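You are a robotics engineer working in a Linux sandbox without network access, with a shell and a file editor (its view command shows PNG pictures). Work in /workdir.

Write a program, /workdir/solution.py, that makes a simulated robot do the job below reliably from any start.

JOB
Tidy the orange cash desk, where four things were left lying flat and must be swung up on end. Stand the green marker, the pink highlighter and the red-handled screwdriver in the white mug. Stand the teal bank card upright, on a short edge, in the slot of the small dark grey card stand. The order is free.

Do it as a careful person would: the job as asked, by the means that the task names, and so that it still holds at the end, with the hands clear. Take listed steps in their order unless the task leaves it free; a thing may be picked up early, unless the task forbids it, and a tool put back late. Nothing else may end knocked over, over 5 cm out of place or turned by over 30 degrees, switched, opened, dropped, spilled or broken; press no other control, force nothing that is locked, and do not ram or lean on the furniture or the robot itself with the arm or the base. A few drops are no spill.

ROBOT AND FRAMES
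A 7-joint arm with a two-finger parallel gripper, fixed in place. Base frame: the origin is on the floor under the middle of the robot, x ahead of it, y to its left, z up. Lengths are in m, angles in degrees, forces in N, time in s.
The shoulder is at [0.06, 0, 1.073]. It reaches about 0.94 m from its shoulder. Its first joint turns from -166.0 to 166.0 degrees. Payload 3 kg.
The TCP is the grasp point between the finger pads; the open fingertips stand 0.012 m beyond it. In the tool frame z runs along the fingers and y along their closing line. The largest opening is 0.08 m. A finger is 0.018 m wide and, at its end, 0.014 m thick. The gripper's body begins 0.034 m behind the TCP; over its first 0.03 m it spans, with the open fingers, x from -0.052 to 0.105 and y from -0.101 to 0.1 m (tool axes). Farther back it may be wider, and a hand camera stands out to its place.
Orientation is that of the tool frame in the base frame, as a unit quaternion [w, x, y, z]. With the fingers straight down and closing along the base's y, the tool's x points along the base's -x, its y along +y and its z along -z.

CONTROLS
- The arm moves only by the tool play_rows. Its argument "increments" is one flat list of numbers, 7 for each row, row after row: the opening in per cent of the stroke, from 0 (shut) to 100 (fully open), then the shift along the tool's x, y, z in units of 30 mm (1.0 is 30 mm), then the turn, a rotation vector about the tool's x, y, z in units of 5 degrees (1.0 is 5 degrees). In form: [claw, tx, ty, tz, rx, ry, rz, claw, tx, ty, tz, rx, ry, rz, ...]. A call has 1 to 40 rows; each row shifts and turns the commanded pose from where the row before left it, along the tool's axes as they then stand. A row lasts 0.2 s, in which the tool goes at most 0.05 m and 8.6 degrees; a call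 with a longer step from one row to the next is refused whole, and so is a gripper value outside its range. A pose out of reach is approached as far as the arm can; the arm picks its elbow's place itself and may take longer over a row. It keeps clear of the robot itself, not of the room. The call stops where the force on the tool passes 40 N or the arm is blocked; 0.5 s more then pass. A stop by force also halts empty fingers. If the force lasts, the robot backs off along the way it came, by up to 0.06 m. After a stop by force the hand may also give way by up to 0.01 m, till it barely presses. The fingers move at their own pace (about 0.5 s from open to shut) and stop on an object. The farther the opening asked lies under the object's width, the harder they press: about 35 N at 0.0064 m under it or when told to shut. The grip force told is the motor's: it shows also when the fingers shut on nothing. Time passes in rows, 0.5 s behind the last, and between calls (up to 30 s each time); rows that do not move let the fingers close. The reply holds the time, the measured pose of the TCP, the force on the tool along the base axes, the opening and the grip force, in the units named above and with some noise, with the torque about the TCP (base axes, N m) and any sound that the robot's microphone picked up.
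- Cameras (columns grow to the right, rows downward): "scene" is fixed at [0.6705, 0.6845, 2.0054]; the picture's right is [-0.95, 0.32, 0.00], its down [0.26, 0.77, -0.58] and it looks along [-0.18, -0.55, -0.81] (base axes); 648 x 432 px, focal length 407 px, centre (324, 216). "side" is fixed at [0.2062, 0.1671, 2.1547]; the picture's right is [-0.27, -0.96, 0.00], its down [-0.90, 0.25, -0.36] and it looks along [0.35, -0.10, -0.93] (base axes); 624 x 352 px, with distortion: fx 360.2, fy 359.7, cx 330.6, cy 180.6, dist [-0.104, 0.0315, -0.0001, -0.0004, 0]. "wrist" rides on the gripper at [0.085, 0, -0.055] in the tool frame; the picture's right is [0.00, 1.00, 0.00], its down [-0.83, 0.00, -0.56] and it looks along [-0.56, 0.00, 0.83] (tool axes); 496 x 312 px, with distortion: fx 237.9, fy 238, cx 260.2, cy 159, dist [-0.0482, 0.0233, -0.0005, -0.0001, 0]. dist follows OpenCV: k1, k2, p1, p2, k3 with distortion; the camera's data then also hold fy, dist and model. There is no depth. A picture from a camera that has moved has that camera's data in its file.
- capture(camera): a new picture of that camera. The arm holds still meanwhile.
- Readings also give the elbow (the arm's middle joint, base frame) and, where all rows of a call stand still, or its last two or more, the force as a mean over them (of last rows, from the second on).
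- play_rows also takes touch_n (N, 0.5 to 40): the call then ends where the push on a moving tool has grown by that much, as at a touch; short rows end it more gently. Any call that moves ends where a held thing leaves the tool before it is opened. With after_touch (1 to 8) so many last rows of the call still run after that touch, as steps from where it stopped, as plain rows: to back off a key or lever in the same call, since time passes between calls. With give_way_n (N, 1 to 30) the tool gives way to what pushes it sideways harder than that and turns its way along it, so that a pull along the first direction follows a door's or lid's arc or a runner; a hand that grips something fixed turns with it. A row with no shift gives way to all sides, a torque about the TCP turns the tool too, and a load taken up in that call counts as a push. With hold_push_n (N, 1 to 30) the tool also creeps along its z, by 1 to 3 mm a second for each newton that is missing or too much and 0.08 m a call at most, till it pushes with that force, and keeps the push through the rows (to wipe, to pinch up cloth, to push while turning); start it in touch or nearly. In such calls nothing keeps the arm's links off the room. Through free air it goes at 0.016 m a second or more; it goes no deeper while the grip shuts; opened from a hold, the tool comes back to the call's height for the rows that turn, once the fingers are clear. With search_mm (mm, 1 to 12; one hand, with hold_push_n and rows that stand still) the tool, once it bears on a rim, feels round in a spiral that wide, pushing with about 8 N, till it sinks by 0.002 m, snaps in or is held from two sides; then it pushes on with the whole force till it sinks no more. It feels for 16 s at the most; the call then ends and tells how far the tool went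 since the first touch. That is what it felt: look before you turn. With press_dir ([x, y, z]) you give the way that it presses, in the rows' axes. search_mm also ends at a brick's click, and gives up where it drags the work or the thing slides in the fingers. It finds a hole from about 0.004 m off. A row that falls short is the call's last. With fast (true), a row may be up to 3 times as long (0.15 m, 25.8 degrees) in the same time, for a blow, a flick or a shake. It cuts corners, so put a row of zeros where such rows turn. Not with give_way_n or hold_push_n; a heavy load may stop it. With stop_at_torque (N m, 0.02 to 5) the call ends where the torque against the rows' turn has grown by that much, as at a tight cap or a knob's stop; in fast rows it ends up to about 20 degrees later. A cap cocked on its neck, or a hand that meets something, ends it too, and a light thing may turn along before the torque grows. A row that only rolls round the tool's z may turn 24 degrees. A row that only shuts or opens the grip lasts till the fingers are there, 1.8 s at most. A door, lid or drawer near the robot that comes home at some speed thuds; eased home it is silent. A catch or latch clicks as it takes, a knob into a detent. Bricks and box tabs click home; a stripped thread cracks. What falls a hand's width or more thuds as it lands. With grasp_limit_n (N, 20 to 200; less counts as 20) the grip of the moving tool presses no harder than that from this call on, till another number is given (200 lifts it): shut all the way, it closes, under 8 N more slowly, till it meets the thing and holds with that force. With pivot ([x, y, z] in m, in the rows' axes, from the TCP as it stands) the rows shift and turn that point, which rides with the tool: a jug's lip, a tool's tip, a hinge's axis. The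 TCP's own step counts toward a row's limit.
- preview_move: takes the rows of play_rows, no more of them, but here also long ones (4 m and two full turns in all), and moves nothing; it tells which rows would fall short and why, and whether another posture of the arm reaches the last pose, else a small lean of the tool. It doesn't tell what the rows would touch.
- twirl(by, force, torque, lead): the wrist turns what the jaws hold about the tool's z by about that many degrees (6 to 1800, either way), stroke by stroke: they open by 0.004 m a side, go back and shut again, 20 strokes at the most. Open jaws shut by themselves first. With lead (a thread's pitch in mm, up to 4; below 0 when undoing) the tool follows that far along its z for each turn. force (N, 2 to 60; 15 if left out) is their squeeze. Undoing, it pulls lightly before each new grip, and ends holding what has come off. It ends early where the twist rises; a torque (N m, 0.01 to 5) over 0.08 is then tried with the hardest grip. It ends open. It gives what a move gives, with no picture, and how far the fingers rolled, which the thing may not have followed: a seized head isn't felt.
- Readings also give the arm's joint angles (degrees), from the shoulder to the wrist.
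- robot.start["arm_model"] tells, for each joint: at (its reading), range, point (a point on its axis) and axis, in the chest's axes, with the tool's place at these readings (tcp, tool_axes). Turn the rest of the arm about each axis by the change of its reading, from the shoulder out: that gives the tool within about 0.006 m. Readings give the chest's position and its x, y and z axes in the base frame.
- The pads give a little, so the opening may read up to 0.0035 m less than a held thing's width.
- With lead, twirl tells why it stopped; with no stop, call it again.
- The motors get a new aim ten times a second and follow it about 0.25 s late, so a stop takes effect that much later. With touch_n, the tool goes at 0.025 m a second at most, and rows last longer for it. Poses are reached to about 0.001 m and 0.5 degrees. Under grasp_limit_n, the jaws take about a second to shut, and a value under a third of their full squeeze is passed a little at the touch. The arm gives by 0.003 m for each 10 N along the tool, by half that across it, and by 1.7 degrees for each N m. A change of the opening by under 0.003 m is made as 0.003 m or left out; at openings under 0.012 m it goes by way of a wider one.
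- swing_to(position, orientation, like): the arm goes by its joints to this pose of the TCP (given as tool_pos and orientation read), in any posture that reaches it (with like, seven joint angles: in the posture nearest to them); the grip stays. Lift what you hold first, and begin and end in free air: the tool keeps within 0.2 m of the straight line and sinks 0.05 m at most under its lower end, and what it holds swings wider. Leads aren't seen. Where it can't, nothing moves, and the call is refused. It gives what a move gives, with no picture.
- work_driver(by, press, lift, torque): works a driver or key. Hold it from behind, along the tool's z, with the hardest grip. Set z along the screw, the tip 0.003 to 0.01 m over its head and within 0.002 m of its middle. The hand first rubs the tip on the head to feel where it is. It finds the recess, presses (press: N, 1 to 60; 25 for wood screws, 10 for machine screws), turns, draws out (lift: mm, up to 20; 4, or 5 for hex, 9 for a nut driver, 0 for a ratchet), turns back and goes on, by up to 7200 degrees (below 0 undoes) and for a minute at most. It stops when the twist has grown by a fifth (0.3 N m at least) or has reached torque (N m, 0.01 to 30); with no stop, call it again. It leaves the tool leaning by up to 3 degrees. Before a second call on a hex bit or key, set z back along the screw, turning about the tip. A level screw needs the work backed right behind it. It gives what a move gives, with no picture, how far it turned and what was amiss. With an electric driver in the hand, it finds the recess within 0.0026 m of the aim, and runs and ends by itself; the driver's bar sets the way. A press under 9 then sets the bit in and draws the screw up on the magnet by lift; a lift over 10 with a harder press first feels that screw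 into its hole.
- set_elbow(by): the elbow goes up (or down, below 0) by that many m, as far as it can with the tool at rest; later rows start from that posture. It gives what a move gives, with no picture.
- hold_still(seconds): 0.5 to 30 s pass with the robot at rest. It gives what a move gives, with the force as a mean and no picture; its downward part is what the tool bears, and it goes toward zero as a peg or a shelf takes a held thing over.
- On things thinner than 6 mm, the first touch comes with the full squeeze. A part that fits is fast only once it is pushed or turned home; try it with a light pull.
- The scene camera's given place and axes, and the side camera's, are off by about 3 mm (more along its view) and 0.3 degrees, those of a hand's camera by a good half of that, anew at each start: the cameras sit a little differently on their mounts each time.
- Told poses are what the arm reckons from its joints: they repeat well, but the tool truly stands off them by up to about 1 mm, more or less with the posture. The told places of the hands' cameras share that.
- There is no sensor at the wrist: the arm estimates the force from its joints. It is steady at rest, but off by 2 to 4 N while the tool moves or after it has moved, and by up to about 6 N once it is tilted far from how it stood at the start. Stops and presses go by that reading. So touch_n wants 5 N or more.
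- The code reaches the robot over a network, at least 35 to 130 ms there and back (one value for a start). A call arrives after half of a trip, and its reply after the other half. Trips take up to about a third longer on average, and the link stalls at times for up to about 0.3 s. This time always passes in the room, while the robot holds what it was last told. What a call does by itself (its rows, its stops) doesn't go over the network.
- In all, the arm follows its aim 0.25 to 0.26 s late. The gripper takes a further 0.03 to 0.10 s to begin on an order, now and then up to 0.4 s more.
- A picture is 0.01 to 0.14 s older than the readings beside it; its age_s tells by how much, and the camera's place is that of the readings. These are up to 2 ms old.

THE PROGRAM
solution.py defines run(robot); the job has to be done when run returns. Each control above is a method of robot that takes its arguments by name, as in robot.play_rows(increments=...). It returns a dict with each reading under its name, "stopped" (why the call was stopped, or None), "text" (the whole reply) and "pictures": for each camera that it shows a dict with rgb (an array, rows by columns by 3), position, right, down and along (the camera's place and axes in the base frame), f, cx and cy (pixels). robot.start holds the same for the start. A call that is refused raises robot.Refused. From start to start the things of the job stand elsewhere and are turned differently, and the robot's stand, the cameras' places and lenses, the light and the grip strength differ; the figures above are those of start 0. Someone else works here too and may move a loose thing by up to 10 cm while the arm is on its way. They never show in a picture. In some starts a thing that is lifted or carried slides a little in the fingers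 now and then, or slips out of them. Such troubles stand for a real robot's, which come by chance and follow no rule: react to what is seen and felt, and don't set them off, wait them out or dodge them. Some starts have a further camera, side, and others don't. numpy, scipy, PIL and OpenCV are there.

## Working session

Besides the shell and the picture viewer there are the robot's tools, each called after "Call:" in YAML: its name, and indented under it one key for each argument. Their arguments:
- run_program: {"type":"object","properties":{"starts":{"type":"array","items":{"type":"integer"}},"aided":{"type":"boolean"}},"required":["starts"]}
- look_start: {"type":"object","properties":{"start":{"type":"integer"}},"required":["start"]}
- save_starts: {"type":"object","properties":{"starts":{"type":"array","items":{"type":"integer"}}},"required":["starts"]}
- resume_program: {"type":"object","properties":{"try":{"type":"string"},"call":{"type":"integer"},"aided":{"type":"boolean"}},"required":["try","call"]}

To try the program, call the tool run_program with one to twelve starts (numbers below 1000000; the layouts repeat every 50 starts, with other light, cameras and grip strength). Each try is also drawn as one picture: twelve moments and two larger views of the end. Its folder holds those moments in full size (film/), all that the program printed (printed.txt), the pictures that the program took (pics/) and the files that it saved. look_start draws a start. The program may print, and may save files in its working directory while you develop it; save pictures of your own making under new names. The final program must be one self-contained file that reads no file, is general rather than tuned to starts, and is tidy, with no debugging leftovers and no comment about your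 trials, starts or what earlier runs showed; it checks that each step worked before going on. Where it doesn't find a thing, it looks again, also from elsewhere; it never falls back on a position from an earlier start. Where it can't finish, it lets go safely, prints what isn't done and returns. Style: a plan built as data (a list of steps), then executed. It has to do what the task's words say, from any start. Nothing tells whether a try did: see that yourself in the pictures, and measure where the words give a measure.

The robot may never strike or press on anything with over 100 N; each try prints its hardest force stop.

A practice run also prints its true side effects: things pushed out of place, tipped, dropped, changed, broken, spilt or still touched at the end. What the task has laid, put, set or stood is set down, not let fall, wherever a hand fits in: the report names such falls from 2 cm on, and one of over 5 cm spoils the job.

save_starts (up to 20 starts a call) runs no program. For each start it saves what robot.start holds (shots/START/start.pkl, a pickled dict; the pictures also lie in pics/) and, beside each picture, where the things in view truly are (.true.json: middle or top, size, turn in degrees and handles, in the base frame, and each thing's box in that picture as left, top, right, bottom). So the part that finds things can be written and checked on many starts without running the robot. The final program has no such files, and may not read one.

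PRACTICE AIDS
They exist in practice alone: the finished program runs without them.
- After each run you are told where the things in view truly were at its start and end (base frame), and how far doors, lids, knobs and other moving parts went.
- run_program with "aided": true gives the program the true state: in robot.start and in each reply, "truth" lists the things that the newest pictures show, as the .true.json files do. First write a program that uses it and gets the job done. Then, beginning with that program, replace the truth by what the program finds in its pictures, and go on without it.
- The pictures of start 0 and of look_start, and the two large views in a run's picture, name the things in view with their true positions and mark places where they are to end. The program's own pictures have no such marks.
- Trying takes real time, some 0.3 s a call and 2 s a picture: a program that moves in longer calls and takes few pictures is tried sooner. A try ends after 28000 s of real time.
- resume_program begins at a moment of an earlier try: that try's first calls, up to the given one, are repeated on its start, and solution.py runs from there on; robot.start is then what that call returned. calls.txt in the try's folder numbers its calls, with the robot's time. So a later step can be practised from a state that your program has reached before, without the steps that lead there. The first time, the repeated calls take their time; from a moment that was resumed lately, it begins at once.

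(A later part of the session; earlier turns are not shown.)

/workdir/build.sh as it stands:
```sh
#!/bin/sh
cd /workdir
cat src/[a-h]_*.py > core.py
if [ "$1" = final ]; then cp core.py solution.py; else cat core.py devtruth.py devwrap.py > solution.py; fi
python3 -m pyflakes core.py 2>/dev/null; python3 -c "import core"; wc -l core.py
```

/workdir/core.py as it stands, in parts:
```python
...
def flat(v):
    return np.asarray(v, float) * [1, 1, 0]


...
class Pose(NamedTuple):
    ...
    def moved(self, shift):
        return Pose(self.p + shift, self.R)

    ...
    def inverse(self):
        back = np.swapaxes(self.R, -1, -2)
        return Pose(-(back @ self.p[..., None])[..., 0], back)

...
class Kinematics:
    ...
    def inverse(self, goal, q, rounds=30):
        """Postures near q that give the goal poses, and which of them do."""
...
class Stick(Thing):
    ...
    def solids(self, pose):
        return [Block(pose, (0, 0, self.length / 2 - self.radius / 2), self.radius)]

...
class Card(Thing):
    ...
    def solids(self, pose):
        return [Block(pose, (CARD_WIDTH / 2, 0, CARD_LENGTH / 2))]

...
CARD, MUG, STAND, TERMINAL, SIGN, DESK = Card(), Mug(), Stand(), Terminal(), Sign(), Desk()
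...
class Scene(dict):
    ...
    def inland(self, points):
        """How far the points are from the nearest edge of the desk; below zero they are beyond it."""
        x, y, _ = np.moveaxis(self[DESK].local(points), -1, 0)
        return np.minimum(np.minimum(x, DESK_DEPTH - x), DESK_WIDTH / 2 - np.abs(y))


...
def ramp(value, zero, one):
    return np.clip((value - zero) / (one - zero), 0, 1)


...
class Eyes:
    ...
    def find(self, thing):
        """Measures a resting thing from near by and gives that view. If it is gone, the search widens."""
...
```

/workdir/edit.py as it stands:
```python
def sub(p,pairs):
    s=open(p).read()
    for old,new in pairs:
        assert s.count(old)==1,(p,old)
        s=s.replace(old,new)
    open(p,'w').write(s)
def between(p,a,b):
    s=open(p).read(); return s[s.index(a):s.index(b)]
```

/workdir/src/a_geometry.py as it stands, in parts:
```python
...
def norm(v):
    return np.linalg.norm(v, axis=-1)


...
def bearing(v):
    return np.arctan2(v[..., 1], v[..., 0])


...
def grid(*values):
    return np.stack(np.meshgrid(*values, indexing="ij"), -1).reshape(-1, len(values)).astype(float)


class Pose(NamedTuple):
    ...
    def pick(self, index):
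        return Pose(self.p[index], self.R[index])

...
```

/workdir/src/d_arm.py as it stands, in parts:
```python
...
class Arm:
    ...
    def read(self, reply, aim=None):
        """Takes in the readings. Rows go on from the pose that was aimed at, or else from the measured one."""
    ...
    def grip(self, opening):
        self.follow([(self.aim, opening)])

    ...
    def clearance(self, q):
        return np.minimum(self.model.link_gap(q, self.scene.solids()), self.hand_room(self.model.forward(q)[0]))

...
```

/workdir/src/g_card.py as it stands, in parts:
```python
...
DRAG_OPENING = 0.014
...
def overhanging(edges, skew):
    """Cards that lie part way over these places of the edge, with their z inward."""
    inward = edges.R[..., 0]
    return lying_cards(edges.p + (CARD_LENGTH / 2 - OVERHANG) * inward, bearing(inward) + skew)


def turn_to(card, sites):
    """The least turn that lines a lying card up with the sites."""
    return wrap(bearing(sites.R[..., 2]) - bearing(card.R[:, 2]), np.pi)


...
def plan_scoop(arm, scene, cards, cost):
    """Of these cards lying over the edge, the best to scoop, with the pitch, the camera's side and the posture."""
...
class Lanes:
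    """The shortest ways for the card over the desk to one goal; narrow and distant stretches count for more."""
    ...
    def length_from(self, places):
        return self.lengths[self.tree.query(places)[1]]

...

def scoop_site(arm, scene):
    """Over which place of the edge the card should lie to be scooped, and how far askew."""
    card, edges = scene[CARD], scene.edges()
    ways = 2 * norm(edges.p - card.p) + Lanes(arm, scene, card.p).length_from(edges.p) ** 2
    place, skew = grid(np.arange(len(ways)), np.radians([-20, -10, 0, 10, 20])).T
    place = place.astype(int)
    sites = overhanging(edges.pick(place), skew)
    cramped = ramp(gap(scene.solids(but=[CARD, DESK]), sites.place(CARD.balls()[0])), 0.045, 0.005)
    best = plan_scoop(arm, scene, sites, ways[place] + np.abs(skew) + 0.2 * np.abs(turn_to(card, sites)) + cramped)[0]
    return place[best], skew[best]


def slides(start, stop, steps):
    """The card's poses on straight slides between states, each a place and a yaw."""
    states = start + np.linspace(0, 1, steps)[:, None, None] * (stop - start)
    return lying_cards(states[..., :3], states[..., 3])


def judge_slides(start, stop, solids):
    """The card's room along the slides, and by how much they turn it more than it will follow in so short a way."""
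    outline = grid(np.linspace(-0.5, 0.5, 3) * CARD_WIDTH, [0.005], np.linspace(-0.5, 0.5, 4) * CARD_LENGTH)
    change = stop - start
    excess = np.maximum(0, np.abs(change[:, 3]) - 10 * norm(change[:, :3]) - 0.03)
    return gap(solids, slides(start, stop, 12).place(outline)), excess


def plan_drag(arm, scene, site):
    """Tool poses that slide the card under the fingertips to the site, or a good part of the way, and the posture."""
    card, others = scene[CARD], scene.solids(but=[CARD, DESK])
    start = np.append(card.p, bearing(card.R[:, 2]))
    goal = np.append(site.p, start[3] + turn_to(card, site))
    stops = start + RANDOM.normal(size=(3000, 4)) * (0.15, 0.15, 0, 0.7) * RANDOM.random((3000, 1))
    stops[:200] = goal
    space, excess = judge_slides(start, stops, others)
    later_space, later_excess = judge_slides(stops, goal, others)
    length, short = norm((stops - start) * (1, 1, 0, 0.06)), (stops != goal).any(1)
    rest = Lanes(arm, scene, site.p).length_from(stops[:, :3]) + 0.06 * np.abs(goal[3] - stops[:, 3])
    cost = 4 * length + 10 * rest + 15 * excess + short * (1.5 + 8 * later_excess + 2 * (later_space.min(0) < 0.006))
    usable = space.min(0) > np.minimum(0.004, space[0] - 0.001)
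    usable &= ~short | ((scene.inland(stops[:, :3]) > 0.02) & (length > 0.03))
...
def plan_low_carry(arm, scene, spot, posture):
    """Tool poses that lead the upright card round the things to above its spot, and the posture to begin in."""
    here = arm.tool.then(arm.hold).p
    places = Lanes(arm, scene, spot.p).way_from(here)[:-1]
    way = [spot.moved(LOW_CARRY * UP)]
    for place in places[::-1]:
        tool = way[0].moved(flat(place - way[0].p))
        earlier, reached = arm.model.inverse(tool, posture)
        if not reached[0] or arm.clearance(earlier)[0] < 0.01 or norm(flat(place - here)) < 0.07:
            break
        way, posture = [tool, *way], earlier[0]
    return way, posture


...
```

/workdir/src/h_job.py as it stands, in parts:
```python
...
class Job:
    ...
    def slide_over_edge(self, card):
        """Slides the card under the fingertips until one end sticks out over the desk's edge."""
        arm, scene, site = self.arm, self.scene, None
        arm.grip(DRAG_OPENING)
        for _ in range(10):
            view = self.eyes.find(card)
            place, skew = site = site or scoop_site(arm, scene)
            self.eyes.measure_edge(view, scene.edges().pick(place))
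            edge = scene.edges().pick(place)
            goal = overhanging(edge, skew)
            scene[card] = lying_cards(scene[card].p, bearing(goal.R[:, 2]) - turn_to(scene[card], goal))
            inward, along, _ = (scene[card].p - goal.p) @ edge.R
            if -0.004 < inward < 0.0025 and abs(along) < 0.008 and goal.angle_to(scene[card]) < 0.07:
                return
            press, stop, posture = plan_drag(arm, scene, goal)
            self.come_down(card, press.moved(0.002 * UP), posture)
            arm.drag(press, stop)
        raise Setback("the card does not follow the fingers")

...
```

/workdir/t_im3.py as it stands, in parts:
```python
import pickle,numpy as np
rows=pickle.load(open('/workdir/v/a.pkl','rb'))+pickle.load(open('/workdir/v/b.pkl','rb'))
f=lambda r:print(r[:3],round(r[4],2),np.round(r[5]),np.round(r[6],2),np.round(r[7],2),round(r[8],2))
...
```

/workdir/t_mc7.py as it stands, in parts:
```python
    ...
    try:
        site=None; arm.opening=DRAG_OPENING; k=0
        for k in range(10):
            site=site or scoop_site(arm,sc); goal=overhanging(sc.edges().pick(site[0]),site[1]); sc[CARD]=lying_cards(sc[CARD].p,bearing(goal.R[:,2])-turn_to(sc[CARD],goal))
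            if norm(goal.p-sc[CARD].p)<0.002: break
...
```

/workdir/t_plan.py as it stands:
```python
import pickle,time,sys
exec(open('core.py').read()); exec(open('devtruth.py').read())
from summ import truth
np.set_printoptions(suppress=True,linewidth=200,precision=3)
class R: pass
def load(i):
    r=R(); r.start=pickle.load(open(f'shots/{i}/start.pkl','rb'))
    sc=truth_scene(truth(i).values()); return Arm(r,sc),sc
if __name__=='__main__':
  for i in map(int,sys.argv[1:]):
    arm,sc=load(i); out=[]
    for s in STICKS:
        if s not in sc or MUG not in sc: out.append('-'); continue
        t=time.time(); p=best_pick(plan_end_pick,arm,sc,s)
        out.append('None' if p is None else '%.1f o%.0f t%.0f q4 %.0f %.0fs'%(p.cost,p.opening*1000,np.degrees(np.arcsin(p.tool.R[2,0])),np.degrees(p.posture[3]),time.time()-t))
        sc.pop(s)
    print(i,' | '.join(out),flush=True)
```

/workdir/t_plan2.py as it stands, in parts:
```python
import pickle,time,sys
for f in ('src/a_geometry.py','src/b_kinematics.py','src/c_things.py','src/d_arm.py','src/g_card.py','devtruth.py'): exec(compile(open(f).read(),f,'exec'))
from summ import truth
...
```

```bash
cd /workdir && cat edit.py && python3 - <<'EOF'
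from edit import *
old=between('src/g_card.py','def scoop_site','def plan_drag') if False else None
s=open('src/g_card.py').read()
a=s.index('def scoop_site'); b=s.index('def slides'); c=s.index('def plan_drag')
new_site='''def scoop_site(arm, scene, given_up):
    """Over which place of the edge the card should lie to be scooped, and how far askew."""
    card, edges, others = scene[CARD], scene.edges(), scene.solids(but=[CARD, DESK])
    ways = 2 * norm(edges.p - card.p) + Lanes(arm, scene, card.p).length_from(edges.p) ** 2
    for place in given_up:
        ways += 2 * ramp(norm(edges.p - edges.p[place]), 0.12, 0)
    place, skew = grid(np.arange(len(ways)), np.radians([-20, -10, 0, 10, 20])).T
    place = place.astype(int)
    sites = overhanging(edges.pick(place), skew)
    space = judge_slides(*slide_ends(card, sites), others)[0]
    cost = ways[place] + np.abs(skew) + 0.2 * np.abs(turn_to(card, sites))
    cost += ramp(space[-1], 0.045, 0.005) + ramp(space[1:].min(0), 0.004, -0.005)
    best = plan_scoop(arm, scene, sites, cost)[0]
    return place[best], skew[best]


'''
ends='''def slide_ends(card, sites):
    """The states of the card where it lies and at the sites, each a place and a yaw."""
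    start = np.append(card.p, bearing(card.R[:, 2]))
    return start, np.concatenate([sites.p, (start[3] + turn_to(card, sites))[..., None]], -1)


'''
s=s[:a]+ends+s[b:c]+new_site+s[c:]
s=s.replace('''    start = np.append(card.p, bearing(card.R[:, 2]))
    goal = np.append(site.p, start[3] + turn_to(card, site))
    stops =''','''    start, goal = slide_ends(card, site)
    stops =''').replace("on straight slides between states, each a place and a yaw.","on straight slides between states.")
open('src/g_card.py','w').write(s)
sub('src/h_job.py',[('''        arm, scene, site = self.arm, self.scene, None
        arm.grip(DRAG_OPENING)
        for _ in range(10):
            view = self.eyes.find(card)
            place, skew = site = site or scoop_site(arm, scene)
''','''        arm, scene, tried = self.arm, self.scene, []
        arm.grip(DRAG_OPENING)
        for attempt in range(15):
            view = self.eyes.find(card)
            if attempt % 5 == 0:
                place, skew = scoop_site(arm, scene, tried)
                tried.append(place)
''')])
EOF
sed -n '/^def ramp/,/^$/p;/^def gap/,/^$/p' src/a_geometry.py; sed -n '/def distance/,/^$/p' src/a_geometry.py; ./build.sh
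python3 - <<'EOF'
for f in ('t_mc6.py','t_mc7.py'):
    s=open('/workdir/'+f).read()
    s=s.replace("site=None;","tried=[];").replace("for k in range(10):","for k in range(15):").replace("site=site or scoop_site(arm,sc);","site=site if k%5 else scoop_site(arm,sc,tried); tried+=[] if k%5 else [site[0]];")
    open('/workdir/'+f,'w').write(s)
EOF
(timeout 500 python3 t_mc7.py 1 12 > /tmp/a1.txt 2>&1 &) ; timeout 500 python3 t_mc7.py 2 12 > /tmp/a2.txt 2>&1; sleep 20; cat /tmp/a1.txt /tmp/a2.txt
```

```text
def sub(p,pairs):
    s=open(p).read()
    for old,new in pairs:
        assert s.count(old)==1,(p,old)
        s=s.replace(old,new)
    open(p,'w').write(s)
def between(p,a,b):
    s=open(p).read(); return s[s.index(a):s.index(b)]
def gap(solids, points, radii=0.0):
    """The least distance from each set of balls to any of the solids."""
    least = np.ones(points.shape[:-2])
    for solid in solids:
        least = np.minimum(least, (solid.distance(points) - radii).min(-1))
    return least

    def distance(self, points):
        beyond = np.abs(self.pose.local(points)) - self.half
        return norm(np.maximum(beyond, 0)) + np.minimum(beyond.max(-1), 0) - self.radius

    def distance(self, points):
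        aside = norm(points[..., :2] - self.top[:2]) - self.radius
        above = points[..., 2] - self.top[2]
        return np.hypot(np.maximum(aside, 0), np.maximum(above, 0)) + np.minimum(np.maximum(aside, above), 0)

1842 core.py
18 stand -90 (0.042 -0.399 -31) (0.025 -0.376 -19) (0.060 -0.458 -70) 2 drags to (0.060 -0.458 -70) 4s
20 stand -90 (0.058 -0.410 -68) (0.060 -0.458 -70) 1 drags to (0.060 -0.458 -70) 3s
4 stand -90 (0.038 -0.360 -5) (0.033 -0.395 -28) (0.060 -0.458 -80) 2 drags to (0.060 -0.458 -80) 4s
18 stand -90 (0.056 -0.436 -85) (0.060 -0.458 -80) 1 drags to (0.060 -0.458 -80) 3s
14 stand -90 (0.052 -0.443 -59) (0.060 -0.458 -70) 1 drags to (0.060 -0.458 -70) 3s
24 stand -90 (0.056 -0.389 -76) (0.060 -0.458 -80) 1 drags to (0.060 -0.458 -80) 3s
21 stand -90 (0.076 -0.427 -58) (0.060 -0.458 -70) 1 drags to (0.060 -0.458 -70) 3s
32 stand -90 (0.039 -0.449 76) (0.047 -0.413 81) (0.060 -0.458 -70) 2 drags to (0.060 -0.458 -70) 4s
16 stand -90 (0.046 -0.412 70) (0.060 -0.458 -80) 1 drags to (0.060 -0.458 -80) 3s
33 stand -90 (0.049 -0.437 -41) (0.078 -0.445 -56) (0.060 -0.458 -70) 2 drags to (0.060 -0.458 -70) 4s
0 stand -90 (0.034 -0.330 -84) (0.060 -0.458 -70) 1 drags to (0.060 -0.458 -70) 2s
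29 stand -90 (0.069 -0.435 -27) (0.026 -0.422 -43) (0.060 -0.458 -70) 2 drags to (0.060 -0.458 -70) 4s
33 stand -90 (0.039 -0.371 60) (0.060 -0.458 -70) 1 drags to (0.060 -0.458 -70) 3s
10 stand -90 (0.033 -0.408 -46) (0.060 -0.458 -70) 1 drags to (0.060 -0.458 -70) 3s
35 stand -90 (0.051 -0.343 -67) (0.044 -0.373 -67) (0.060 -0.458 -80) 2 drags to (0.060 -0.458 -80) 4s
31 stand -90 (0.069 -0.395 -65) (0.057 -0.424 -64) (0.060 -0.458 -80) 2 drags to (0.060 -0.458 -80) 5s
17 stand -90 (0.049 -0.426 70) (0.060 -0.458 -90) 1 drags to (0.060 -0.458 -90) 3s
15 stand -90 (0.036 -0.367 68) (0.060 -0.458 -90) 1 drags to (0.060 -0.458 -90) 3s
31 stand -90 (0.041 -0.449 46) (0.022 -0.405 53) (0.060 -0.458 -90) 2 drags to (0.060 -0.458 -90) 4s
11 stand -90 (0.042 -0.444 -46) (0.060 -0.458 -70) 1 drags to (0.060 -0.458 -70) 3s
31 stand -90 (0.051 -0.414 -74) (0.060 -0.458 -70) 1 drags to (0.060 -0.458 -70) 3s
20 stand -90 (0.035 -0.382 30) (0.031 -0.352 47) (0.060 -0.458 -80) 2 drags to (0.060 -0.458 -80) 3s
33 stand -90 (0.047 -0.396 -69) (0.060 -0.458 -90) 1 drags to (0.060 -0.458 -90) 3s
7 stand -90 (0.069 -0.440 30) (0.029 -0.439 38) (0.028 -0.396 43) (0.060 -0.458 -90) 3 drags to (0.060 -0.458 -90) 5s
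```

```bash
cd /workdir && (timeout 560 python3 t_mc6.py 1 27 > /tmp/a1.txt 2>&1 &) ; timeout 560 python3 t_mc6.py 2 27 > /tmp/a2.txt 2>&1; sleep 10; cat /tmp/a1.txt /tmp/a2.txt
```

```text
18 [0.06 0.12] 1 drags to [0.01 0.08] way 16 from [ 0.25 -0.04] to [ 0.19 -0.36] top 0.17 inl 0.08 dq 98 5s
20 [ 0.23 -0.44] 2 drags to [ 0.26 -0.46] way 1 from [ 0.2  -0.36] to [ 0.2  -0.36] top 0.09 inl 0.09 dq 105 6s
14 [0.18 0.02] 1 drags to [0.01 0.11] way 19 from [0.19 0.02] to [ 0.19 -0.37] top 0.11 inl 0.09 dq 115 6s
2 [0.06 0.12] 1 drags to [0.01 0.36] way 14 from [ 0.27 -0.  ] to [ 0.22 -0.36] top 0.12 inl 0.09 dq 113 5s
2 [ 0.22 -0.37] 1 drags to [ 0.26 -0.46] way 1 from [ 0.19 -0.36] to [ 0.19 -0.36] top 0.14 inl 0.09 dq 105 4s
27 [ 0.24 -0.11] 1 drags to [0.01 0.11] way 15 from [ 0.23 -0.02] to [ 0.23 -0.36] top 0.11 inl 0.09 dq 113 5s
18 [0.06 0.12] 1 drags to [0.01 0.08] way 16 from [ 0.25 -0.04] to [ 0.19 -0.37] top 0.14 inl 0.08 dq 98 5s
36 [ 0.21 -0.44] 1 drags to [ 0.22 -0.46] way 1 from [ 0.19 -0.36] to [ 0.19 -0.36] top 0.14 inl 0.09 dq 106 4s
5 [ 0.23 -0.4 ] 2 drags to [ 0.22 -0.46] way 1 from [ 0.19 -0.35] to [ 0.19 -0.35] top 0.11 inl 0.09 dq 106 6s
15 [0.06 0.12] 1 drags to [0.01 0.16] way 20 from [0.19 0.02] to [ 0.18 -0.38] top 0.11 inl 0.09 dq 124 5s
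0 [ 0.05 -0.41] 1 drags to [ 0.06 -0.46] way 6 from [ 0.11 -0.46] to [ 0.21 -0.37] top 0.18 inl 0.00 dq 111 3s
29 [ 0.31 -0.17] 1 drags to [ 0.3  -0.46] way 2 from [ 0.23 -0.36] to [ 0.21 -0.35] top 0.15 inl 0.09 dq 102 4s
27 [0.06 0.12] 1 drags to [0.01 0.11] way 16 from [ 0.23 -0.02] to [ 0.21 -0.35] top 0.14 inl 0.09 dq 113 5s
29 [ 0.23 -0.33] 1 drags to [ 0.22 -0.46] way 1 from [ 0.18 -0.38] to [ 0.18 -0.38] top 0.17 inl 0.09 dq 104 4s
3 [ 0.35 -0.25] 1 drags to [ 0.22 -0.46] way 1 from [ 0.19 -0.37] to [ 0.19 -0.37] top 0.09 inl 0.09 dq 107 4s
19 [0.06 0.12] 1 drags to [0.01 0.08] way 17 from [ 0.23 -0.02] to [ 0.18 -0.36] top 0.13 inl 0.08 dq 97 4s
29 [ 0.03 -0.37] 1 drags to [ 0.06 -0.46] way 7 from [ 0.11 -0.46] to [ 0.21 -0.36] top 0.14 inl 0.00 dq 109 3s
11 [0.18 0.02] 1 drags to [0.01 0.11] way 19 from [ 0.21 -0.  ] to [ 0.18 -0.38] top 0.11 inl 0.09 dq 120 6s
28 [0.06 0.12] 1 drags to [0.01 0.08] way 16 from [ 0.21 -0.1 ] to [ 0.18 -0.36] top 0.32 inl 0.09 dq 103 5s
25 [ 0.06 -0.41] 1 drags to [ 0.06 -0.46] way 7 from [ 0.09 -0.46] to [ 0.19 -0.37] top 0.12 inl 0.01 dq 119 3s
27 [ 0.29 -0.26] 2 drags to [ 0.3  -0.46] way 3 from [ 0.23 -0.36] to [ 0.2  -0.36] top 0.09 inl 0.09 dq 98 6s
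31 [0.06 0.12] 1 drags to [0.01 0.08] way 19 from [0.19 0.02] to [ 0.2  -0.36] top 0.10 inl 0.09 dq 114 5s
21 [ 0.24 -0.42] 1 drags to [ 0.26 -0.46] way 1 from [ 0.2  -0.37] to [ 0.2  -0.37] top 0.11 inl 0.09 dq 102 4s
30 [0.24 0.08] 1 drags to [0.01 0.08] way 8 from [ 0.33 -0.26] to [ 0.18 -0.34] top 0.17 inl 0.09 dq 85 5s
13 [0.06 0.12] 1 drags to [0.01 0.08] way 17 from [ 0.19 -0.02] to [ 0.2  -0.37] top 0.18 inl 0.08 dq 100 4s
26 [ 0.05 -0.32] 6 drags to [ 0.06 -0.46] way 7 from [ 0.09 -0.46] to [ 0.18 -0.36] top 0.10 inl 0.01 dq 119 9s
18 [ 0.22 -0.39] 1 drags to [ 0.22 -0.46] way 1 from [ 0.19 -0.35] to [ 0.19 -0.35] top 0.17 inl 0.09 dq 114 4s
33 [0.06 0.12] 1 drags to [0.01 0.08] way 7 from [ 0.33 -0.26] to [ 0.2  -0.38] top 0.14 inl 0.09 dq 86 6s
10 [ 0.04 -0.4 ] 2 drags to [ 0.06 -0.46] way 6 from [ 0.11 -0.46] to [ 0.18 -0.36] top 0.14 inl 0.01 dq 112 4s
10 [0.3  0.08] 1 drags to [0.01 0.06] way 18 from [ 0.23 -0.02] to [ 0.17 -0.36] top 0.10 inl 0.09 dq 112 5s
6 [0.06 0.12] 1 drags to [0.01 0.06] way 7 from [ 0.33 -0.26] to [ 0.21 -0.35] top 0.19 inl 0.09 dq 91 5s
27 [ 0.22 -0.38] 1 drags to [ 0.26 -0.46] way 1 from [ 0.18 -0.36] to [ 0.18 -0.36] top 0.11 inl 0.09 dq 105 4s
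35 [ 0.11 -0.05] 1 drags to [0.01 0.03] way 17 from [ 0.17 -0.02] to [ 0.19 -0.37] top 0.10 inl 0.08 dq 104 5s
12 [0.06 0.12] 1 drags to [0.01 0.08] way 15 from [ 0.23 -0.06] to [ 0.19 -0.34] top 0.12 inl 0.08 dq 98 5s
33 [ 0.03 -0.31] 2 drags to [ 0.06 -0.46] way 7 from [ 0.09 -0.46] to [ 0.19 -0.37] top 0.19 inl 0.01 dq 118 4s
21 [ 0.34 -0.11] 1 drags to [0.01 0.06] way 17 from [ 0.21 -0.02] to [ 0.2  -0.34] top 0.10 inl 0.08 dq 108 5s
19 [0.06 0.12] 1 drags to [0.01 0.08] way 16 from [ 0.25 -0.04] to [ 0.18 -0.36] top 0.15 inl 0.08 dq 98 4s
39 [ 0.2  -0.45] 2 drags to [ 0.22 -0.46] way 1 from [ 0.18 -0.37] to [ 0.18 -0.37] top 0.10 inl 0.09 dq 107 6s
22 [ 0.41 -0.18] 1 drags to [ 0.26 -0.46] way 1 from [ 0.2  -0.36] to [ 0.2  -0.36] top 0.13 inl 0.09 dq 105 5s
29 [0.06 0.12] 1 drags to [0.01 0.11] way 17 from [ 0.21 -0.  ] to [ 0.21 -0.35] top 0.10 inl 0.09 dq 120 5s
15 [ 0.24 -0.44] 1 drags to [ 0.22 -0.46] way 1 from [ 0.19 -0.38] to [ 0.19 -0.38] top 0.11 inl 0.09 dq 104 4s
38 [0.31 0.05] 1 drags to [0.01 0.06] way 17 from [ 0.21 -0.02] to [ 0.18 -0.36] top 0.14 inl 0.08 dq 99 6s
30 [0.06 0.12] 1 drags to [0.01 0.08] way 8 from [ 0.33 -0.26] to [ 0.19 -0.35] top 0.13 inl 0.09 dq 87 5s
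38 [ 0.2  -0.38] 1 drags to [ 0.22 -0.46] way 1 from [ 0.22 -0.38] to [ 0.22 -0.38] top 0.11 inl 0.09 dq 108 4s
3 [ 0.28 -0.04] 1 drags to [0.01 0.06] way 17 from [ 0.23 -0.02] to [ 0.19 -0.36] top 0.12 inl 0.09 dq 111 6s
22 [0.06 0.12] 1 drags to [0.01 0.08] way 18 from [ 0.23 -0.02] to [ 0.18 -0.36] top 0.12 inl 0.09 dq 112 5s
11 [ 0.24 -0.41] 1 drags to [ 0.22 -0.46] way 1 from [ 0.19 -0.36] to [ 0.19 -0.36] top 0.13 inl 0.09 dq 106 4s
15 [ 0.3  -0.05] 1 drags to [0.01 0.18] way 18 from [0.19 0.02] to [ 0.21 -0.35] top 0.13 inl 0.09 dq 122 6s
27 [0.06 0.12] 1 drags to [0.01 0.11] way 17 from [ 0.23 -0.02] to [ 0.19 -0.36] top 0.11 inl 0.09 dq 113 5s
0 [ 0.18 -0.37] 2 drags to [ 0.22 -0.46] way 1 from [ 0.21 -0.36] to [ 0.21 -0.36] top 0.19 inl 0.09 dq 107 5s
38 [0.12 0.01] 1 drags to [0.01 0.08] way 16 from [ 0.23 -0.02] to [ 0.21 -0.36] top 0.14 inl 0.09 dq 109 6s
27 [0.06 0.12] 1 drags to [0.01 0.11] way 14 from [ 0.23 -0.02] to [ 0.24 -0.37] top 0.11 inl 0.09 dq 113 5s
31 [ 0.19 -0.44] 1 drags to [ 0.22 -0.46] way 1 from [ 0.19 -0.36] to [ 0.19 -0.36] top 0.11 inl 0.09 dq 105 4s
7 [ 0.36 -0.09] 1 drags to [0.01 0.03] way 17 from [ 0.17 -0.02] to [ 0.19 -0.35] top 0.11 inl 0.08 dq 106 5s
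```

```bash
cd /workdir && python3 - <<'EOF'
from edit import *
sub('src/g_card.py',[('''        tool = way[0].moved(flat(place - way[0].p))
        earlier, reached = arm.model.inverse(tool, posture)
        if not reached[0] or arm.clearance(earlier)[0] < 0.01 or norm(flat(place - here)) < 0.07:
            break
''','''        if norm(flat(place - here)) < 0.07 or scene.inland(place) < 0.04:
            break
        tool = way[0].moved(flat(place - way[0].p))
        earlier, reached = arm.model.inverse(tool, posture)
        if not reached[0] or arm.clearance(earlier)[0] < 0.01:
            break
''')])
EOF
./build.sh; awk 'length>120' src/*.py; rm -rf src_bak3; cp -r src src_bak3; df -h /workdir | tail -1; cat devwrap.py | head -80
```

```text
1844 core.py
/dev/vda        252G  2.2G   79G   3% /


# ================= development wrapper: logging only
import pickle, sys, time, traceback
_real_run=run
def run(robot):
    out=open('out.txt','w',buffering=1); keep=sys.stdout; sys.stdout=out; np.set_printoptions(suppress=True,linewidth=200,precision=3)
    LOG=[]; T={}; J={}; t0=time.process_time()
    def note(tr):
        for t in tr or []:
            if t['name'] in NAMES:
                th=NAMES[t['name']]; old=T.get(th); T[th]=t
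                if old and J and th in J['job'].scene.resting() and 'slide' not in J['tag'] and norm(np.subtract(old['centre'],t['centre']))>0.008: print('    [truly moved]',th.name,old['centre'],t['centre'],J['tag'],len(LOG))
    note(robot.start.get('truth'))
    class Rb:
        start=robot.start; Refused=robot.Refused
        def __getattr__(s,n):
            def call(**kw):
                a=J['job'].arm if J else None
                try: r=getattr(robot,n)(**kw)
                except robot.Refused:
                    print('    [refused]',n,np.degrees(a.q).round(1).tolist(),np.round(kw.get('like',0),1).tolist()); raise
                if n=='swing_to' and not r.get('stopped') and np.abs(np.array(r['joint angles'])-kw['like']).max()>20: print('    [other posture]',r['joint angles'],np.round(kw['like']))
                if 'time_s' in r: J['t']=r['time_s']
                if n=='capture':
                    note(r.get('truth')); c=kw['camera']
                    LOG.append(dict(tag=J.get('tag'),cam=c,pic=r['pictures'][c],truth=r.get('truth'),q=a.q,tool=tuple(a.tool),width=a.width,load=a.load and a.load.name,hold=a.load and tuple(a.hold),mount=J['job'].eyes.mount_errors[c].copy(),scene={k.name:tuple(v) for k,v in J['job'].scene.items()},standing=[k.name for k in J['job'].scene.standing]))
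                    for t in r.get('truth') or []:
                        if a.load and NAMES.get(t['name']) is a.load:
                            e=(a.tool.local(np.array(t['centre']))-a.hold.p)*1000
                            if norm(e)>6.5 and c!='side': print('    [in hand off]',e.round(),a.width,'pic',len(LOG)-1)
                elif r.get('stopped') and 'as much as was asked' not in r['stopped']: print('    [stop]',n,r['stopped'][:90],r['tool_pos'],r['wrist_force'],r['time_s'])
                for l in r.get('text','').split('\n'):
                    if 'sound' in l or 'heard' in l: print('    [sound]',l[:100],r.get('time_s'))
                return r
            return call
    if robot.start['time_s']>0:
        pics={}
        for c in ('scene','side','wrist'):
            try: pics[c]=robot.capture(camera=c)['pictures'][c]
            except Exception: pass
        Rb.start=dict(robot.start,pictures=pics)
    def E(th,pose):
        k=STAND if th is SLOT else th
        if k not in T: return ''
        return 'err '+str(((pose.p-(np.array(T[k]['centre']) if th in STICKS or th is CARD else truth_pose(T[k]).p))*1000).round().astype(int))
    def spy(cls,name,after=None,before=None):
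        f=getattr(cls,name) if isinstance(cls,type) else cls[name]
        def g(*a,**k):
            if before: before(*a)
            r=f(*a,**k)
            try:
                if after: after(r,*a)
            except Exception as e: print('spy',name,e)
            return r
        g.__name__=name
        setattr(cls,name,g) if isinstance(cls,type) else cls.__setitem__(name,g)
    def tag(name):
        def f(job,th=None,*a): J['tag']=name+' '+(th.colour if th else ''); print(f"{J.get('t',0):.0f}s cpu{time.process_time()-t0:.0f} p{len(LOG)}",J['tag'])
        return f
    spy(Job,'__init__',lambda r,job,*a:J.update(job=job))
    for n in ('survey','locate','pick_up','push','set_down','stand_in_mug','check_mug','slide_over_edge','scoop_up','square_up','bring_to_stand','stand_in_slot','check_slot','check_all'):
        if hasattr(Job,n): spy(Job,n,before=tag(n))
    G=globals()
    spy(Eyes,'survey',lambda r,e:print('   ',*[(m*1000).round(1) for m in e.mount_errors.values()],*[f'{k.name[:9]} {E(k,v)}' for k,v in e.scene.items()]))
    if robot.start['time_s']>250: spy(Eyes,'survey',lambda r,e:[e.scene.pop(k,None) for k in STICKS])
    spy(Eyes,'find',lambda r,e,th:print('    found',th.name,e.scene[DESK].local(e.scene[th].p),E(th,e.scene[th])))
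    spy(G,'search_in_mug',lambda r,s,*a:print('    in mug',s.colour,E(s,r),'lean',np.degrees(np.arccos(abs(r.R[2,2]))).round(),T.get(s,{}).get('foot_top_z')) if r else print('   NOT in mug',s.colour,T.get(s,{}).get('foot_top_z')))
    spy(G,'search_in_hand',lambda r,s,v,tool,h:print('    in hand' if r is h else '   [HOLD CHANGED]',s.colour,'before',E(s,tool.then(h)),'after',E(s,tool.then(r)),np.degrees(r.angle_to(h)).round()))
    spy(G,'search_slot',lambda r,*a:print('    slot',round(r.score,2),E(SLOT,r.pose)))
    spy(G,'best_of',lambda r,th,*a:th is CARD_EDGE and print('    edge',round(r.score,2),E(CARD,r.pose)))
    spy(Eyes,'measure_hold',lambda r,e:print('    edge hold',r and (r.p*1000).round(1),e.arm.width))
    spy(G,'plan_scoop',lambda r,arm,sc,c,*a:print('    scoop',sc[DESK].local(c.p[r[0]])[:2].round(3),np.degrees([bearing(sc[DESK].R.T@c.R[r[0],:,2]),r[1]]).round(),r[2]))
    spy(Job,'grasp',lambda r,j,s,g,q:print('    grasp tilt',np.degrees(np.arcsin(g.R[2,0])).round(),'width',j.arm.width))
    spy(Arm,'follow',lambda r,a,p,*x:'as much as' in (a.stopped or '') and print('    touch',((a.tool.p-p[-1][0].p)*1000).round(1)))
    try: _real_run(Rb())
    except Exception: traceback.print_exc(file=out)
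    finally:
        print('END',J.get('t'),[(k.colour,t['foot_top_z'],t['tilt']) for k,t in T.items()]); pickle.dump(LOG,open('log.pkl','wb')); sys.stdout=keep
```

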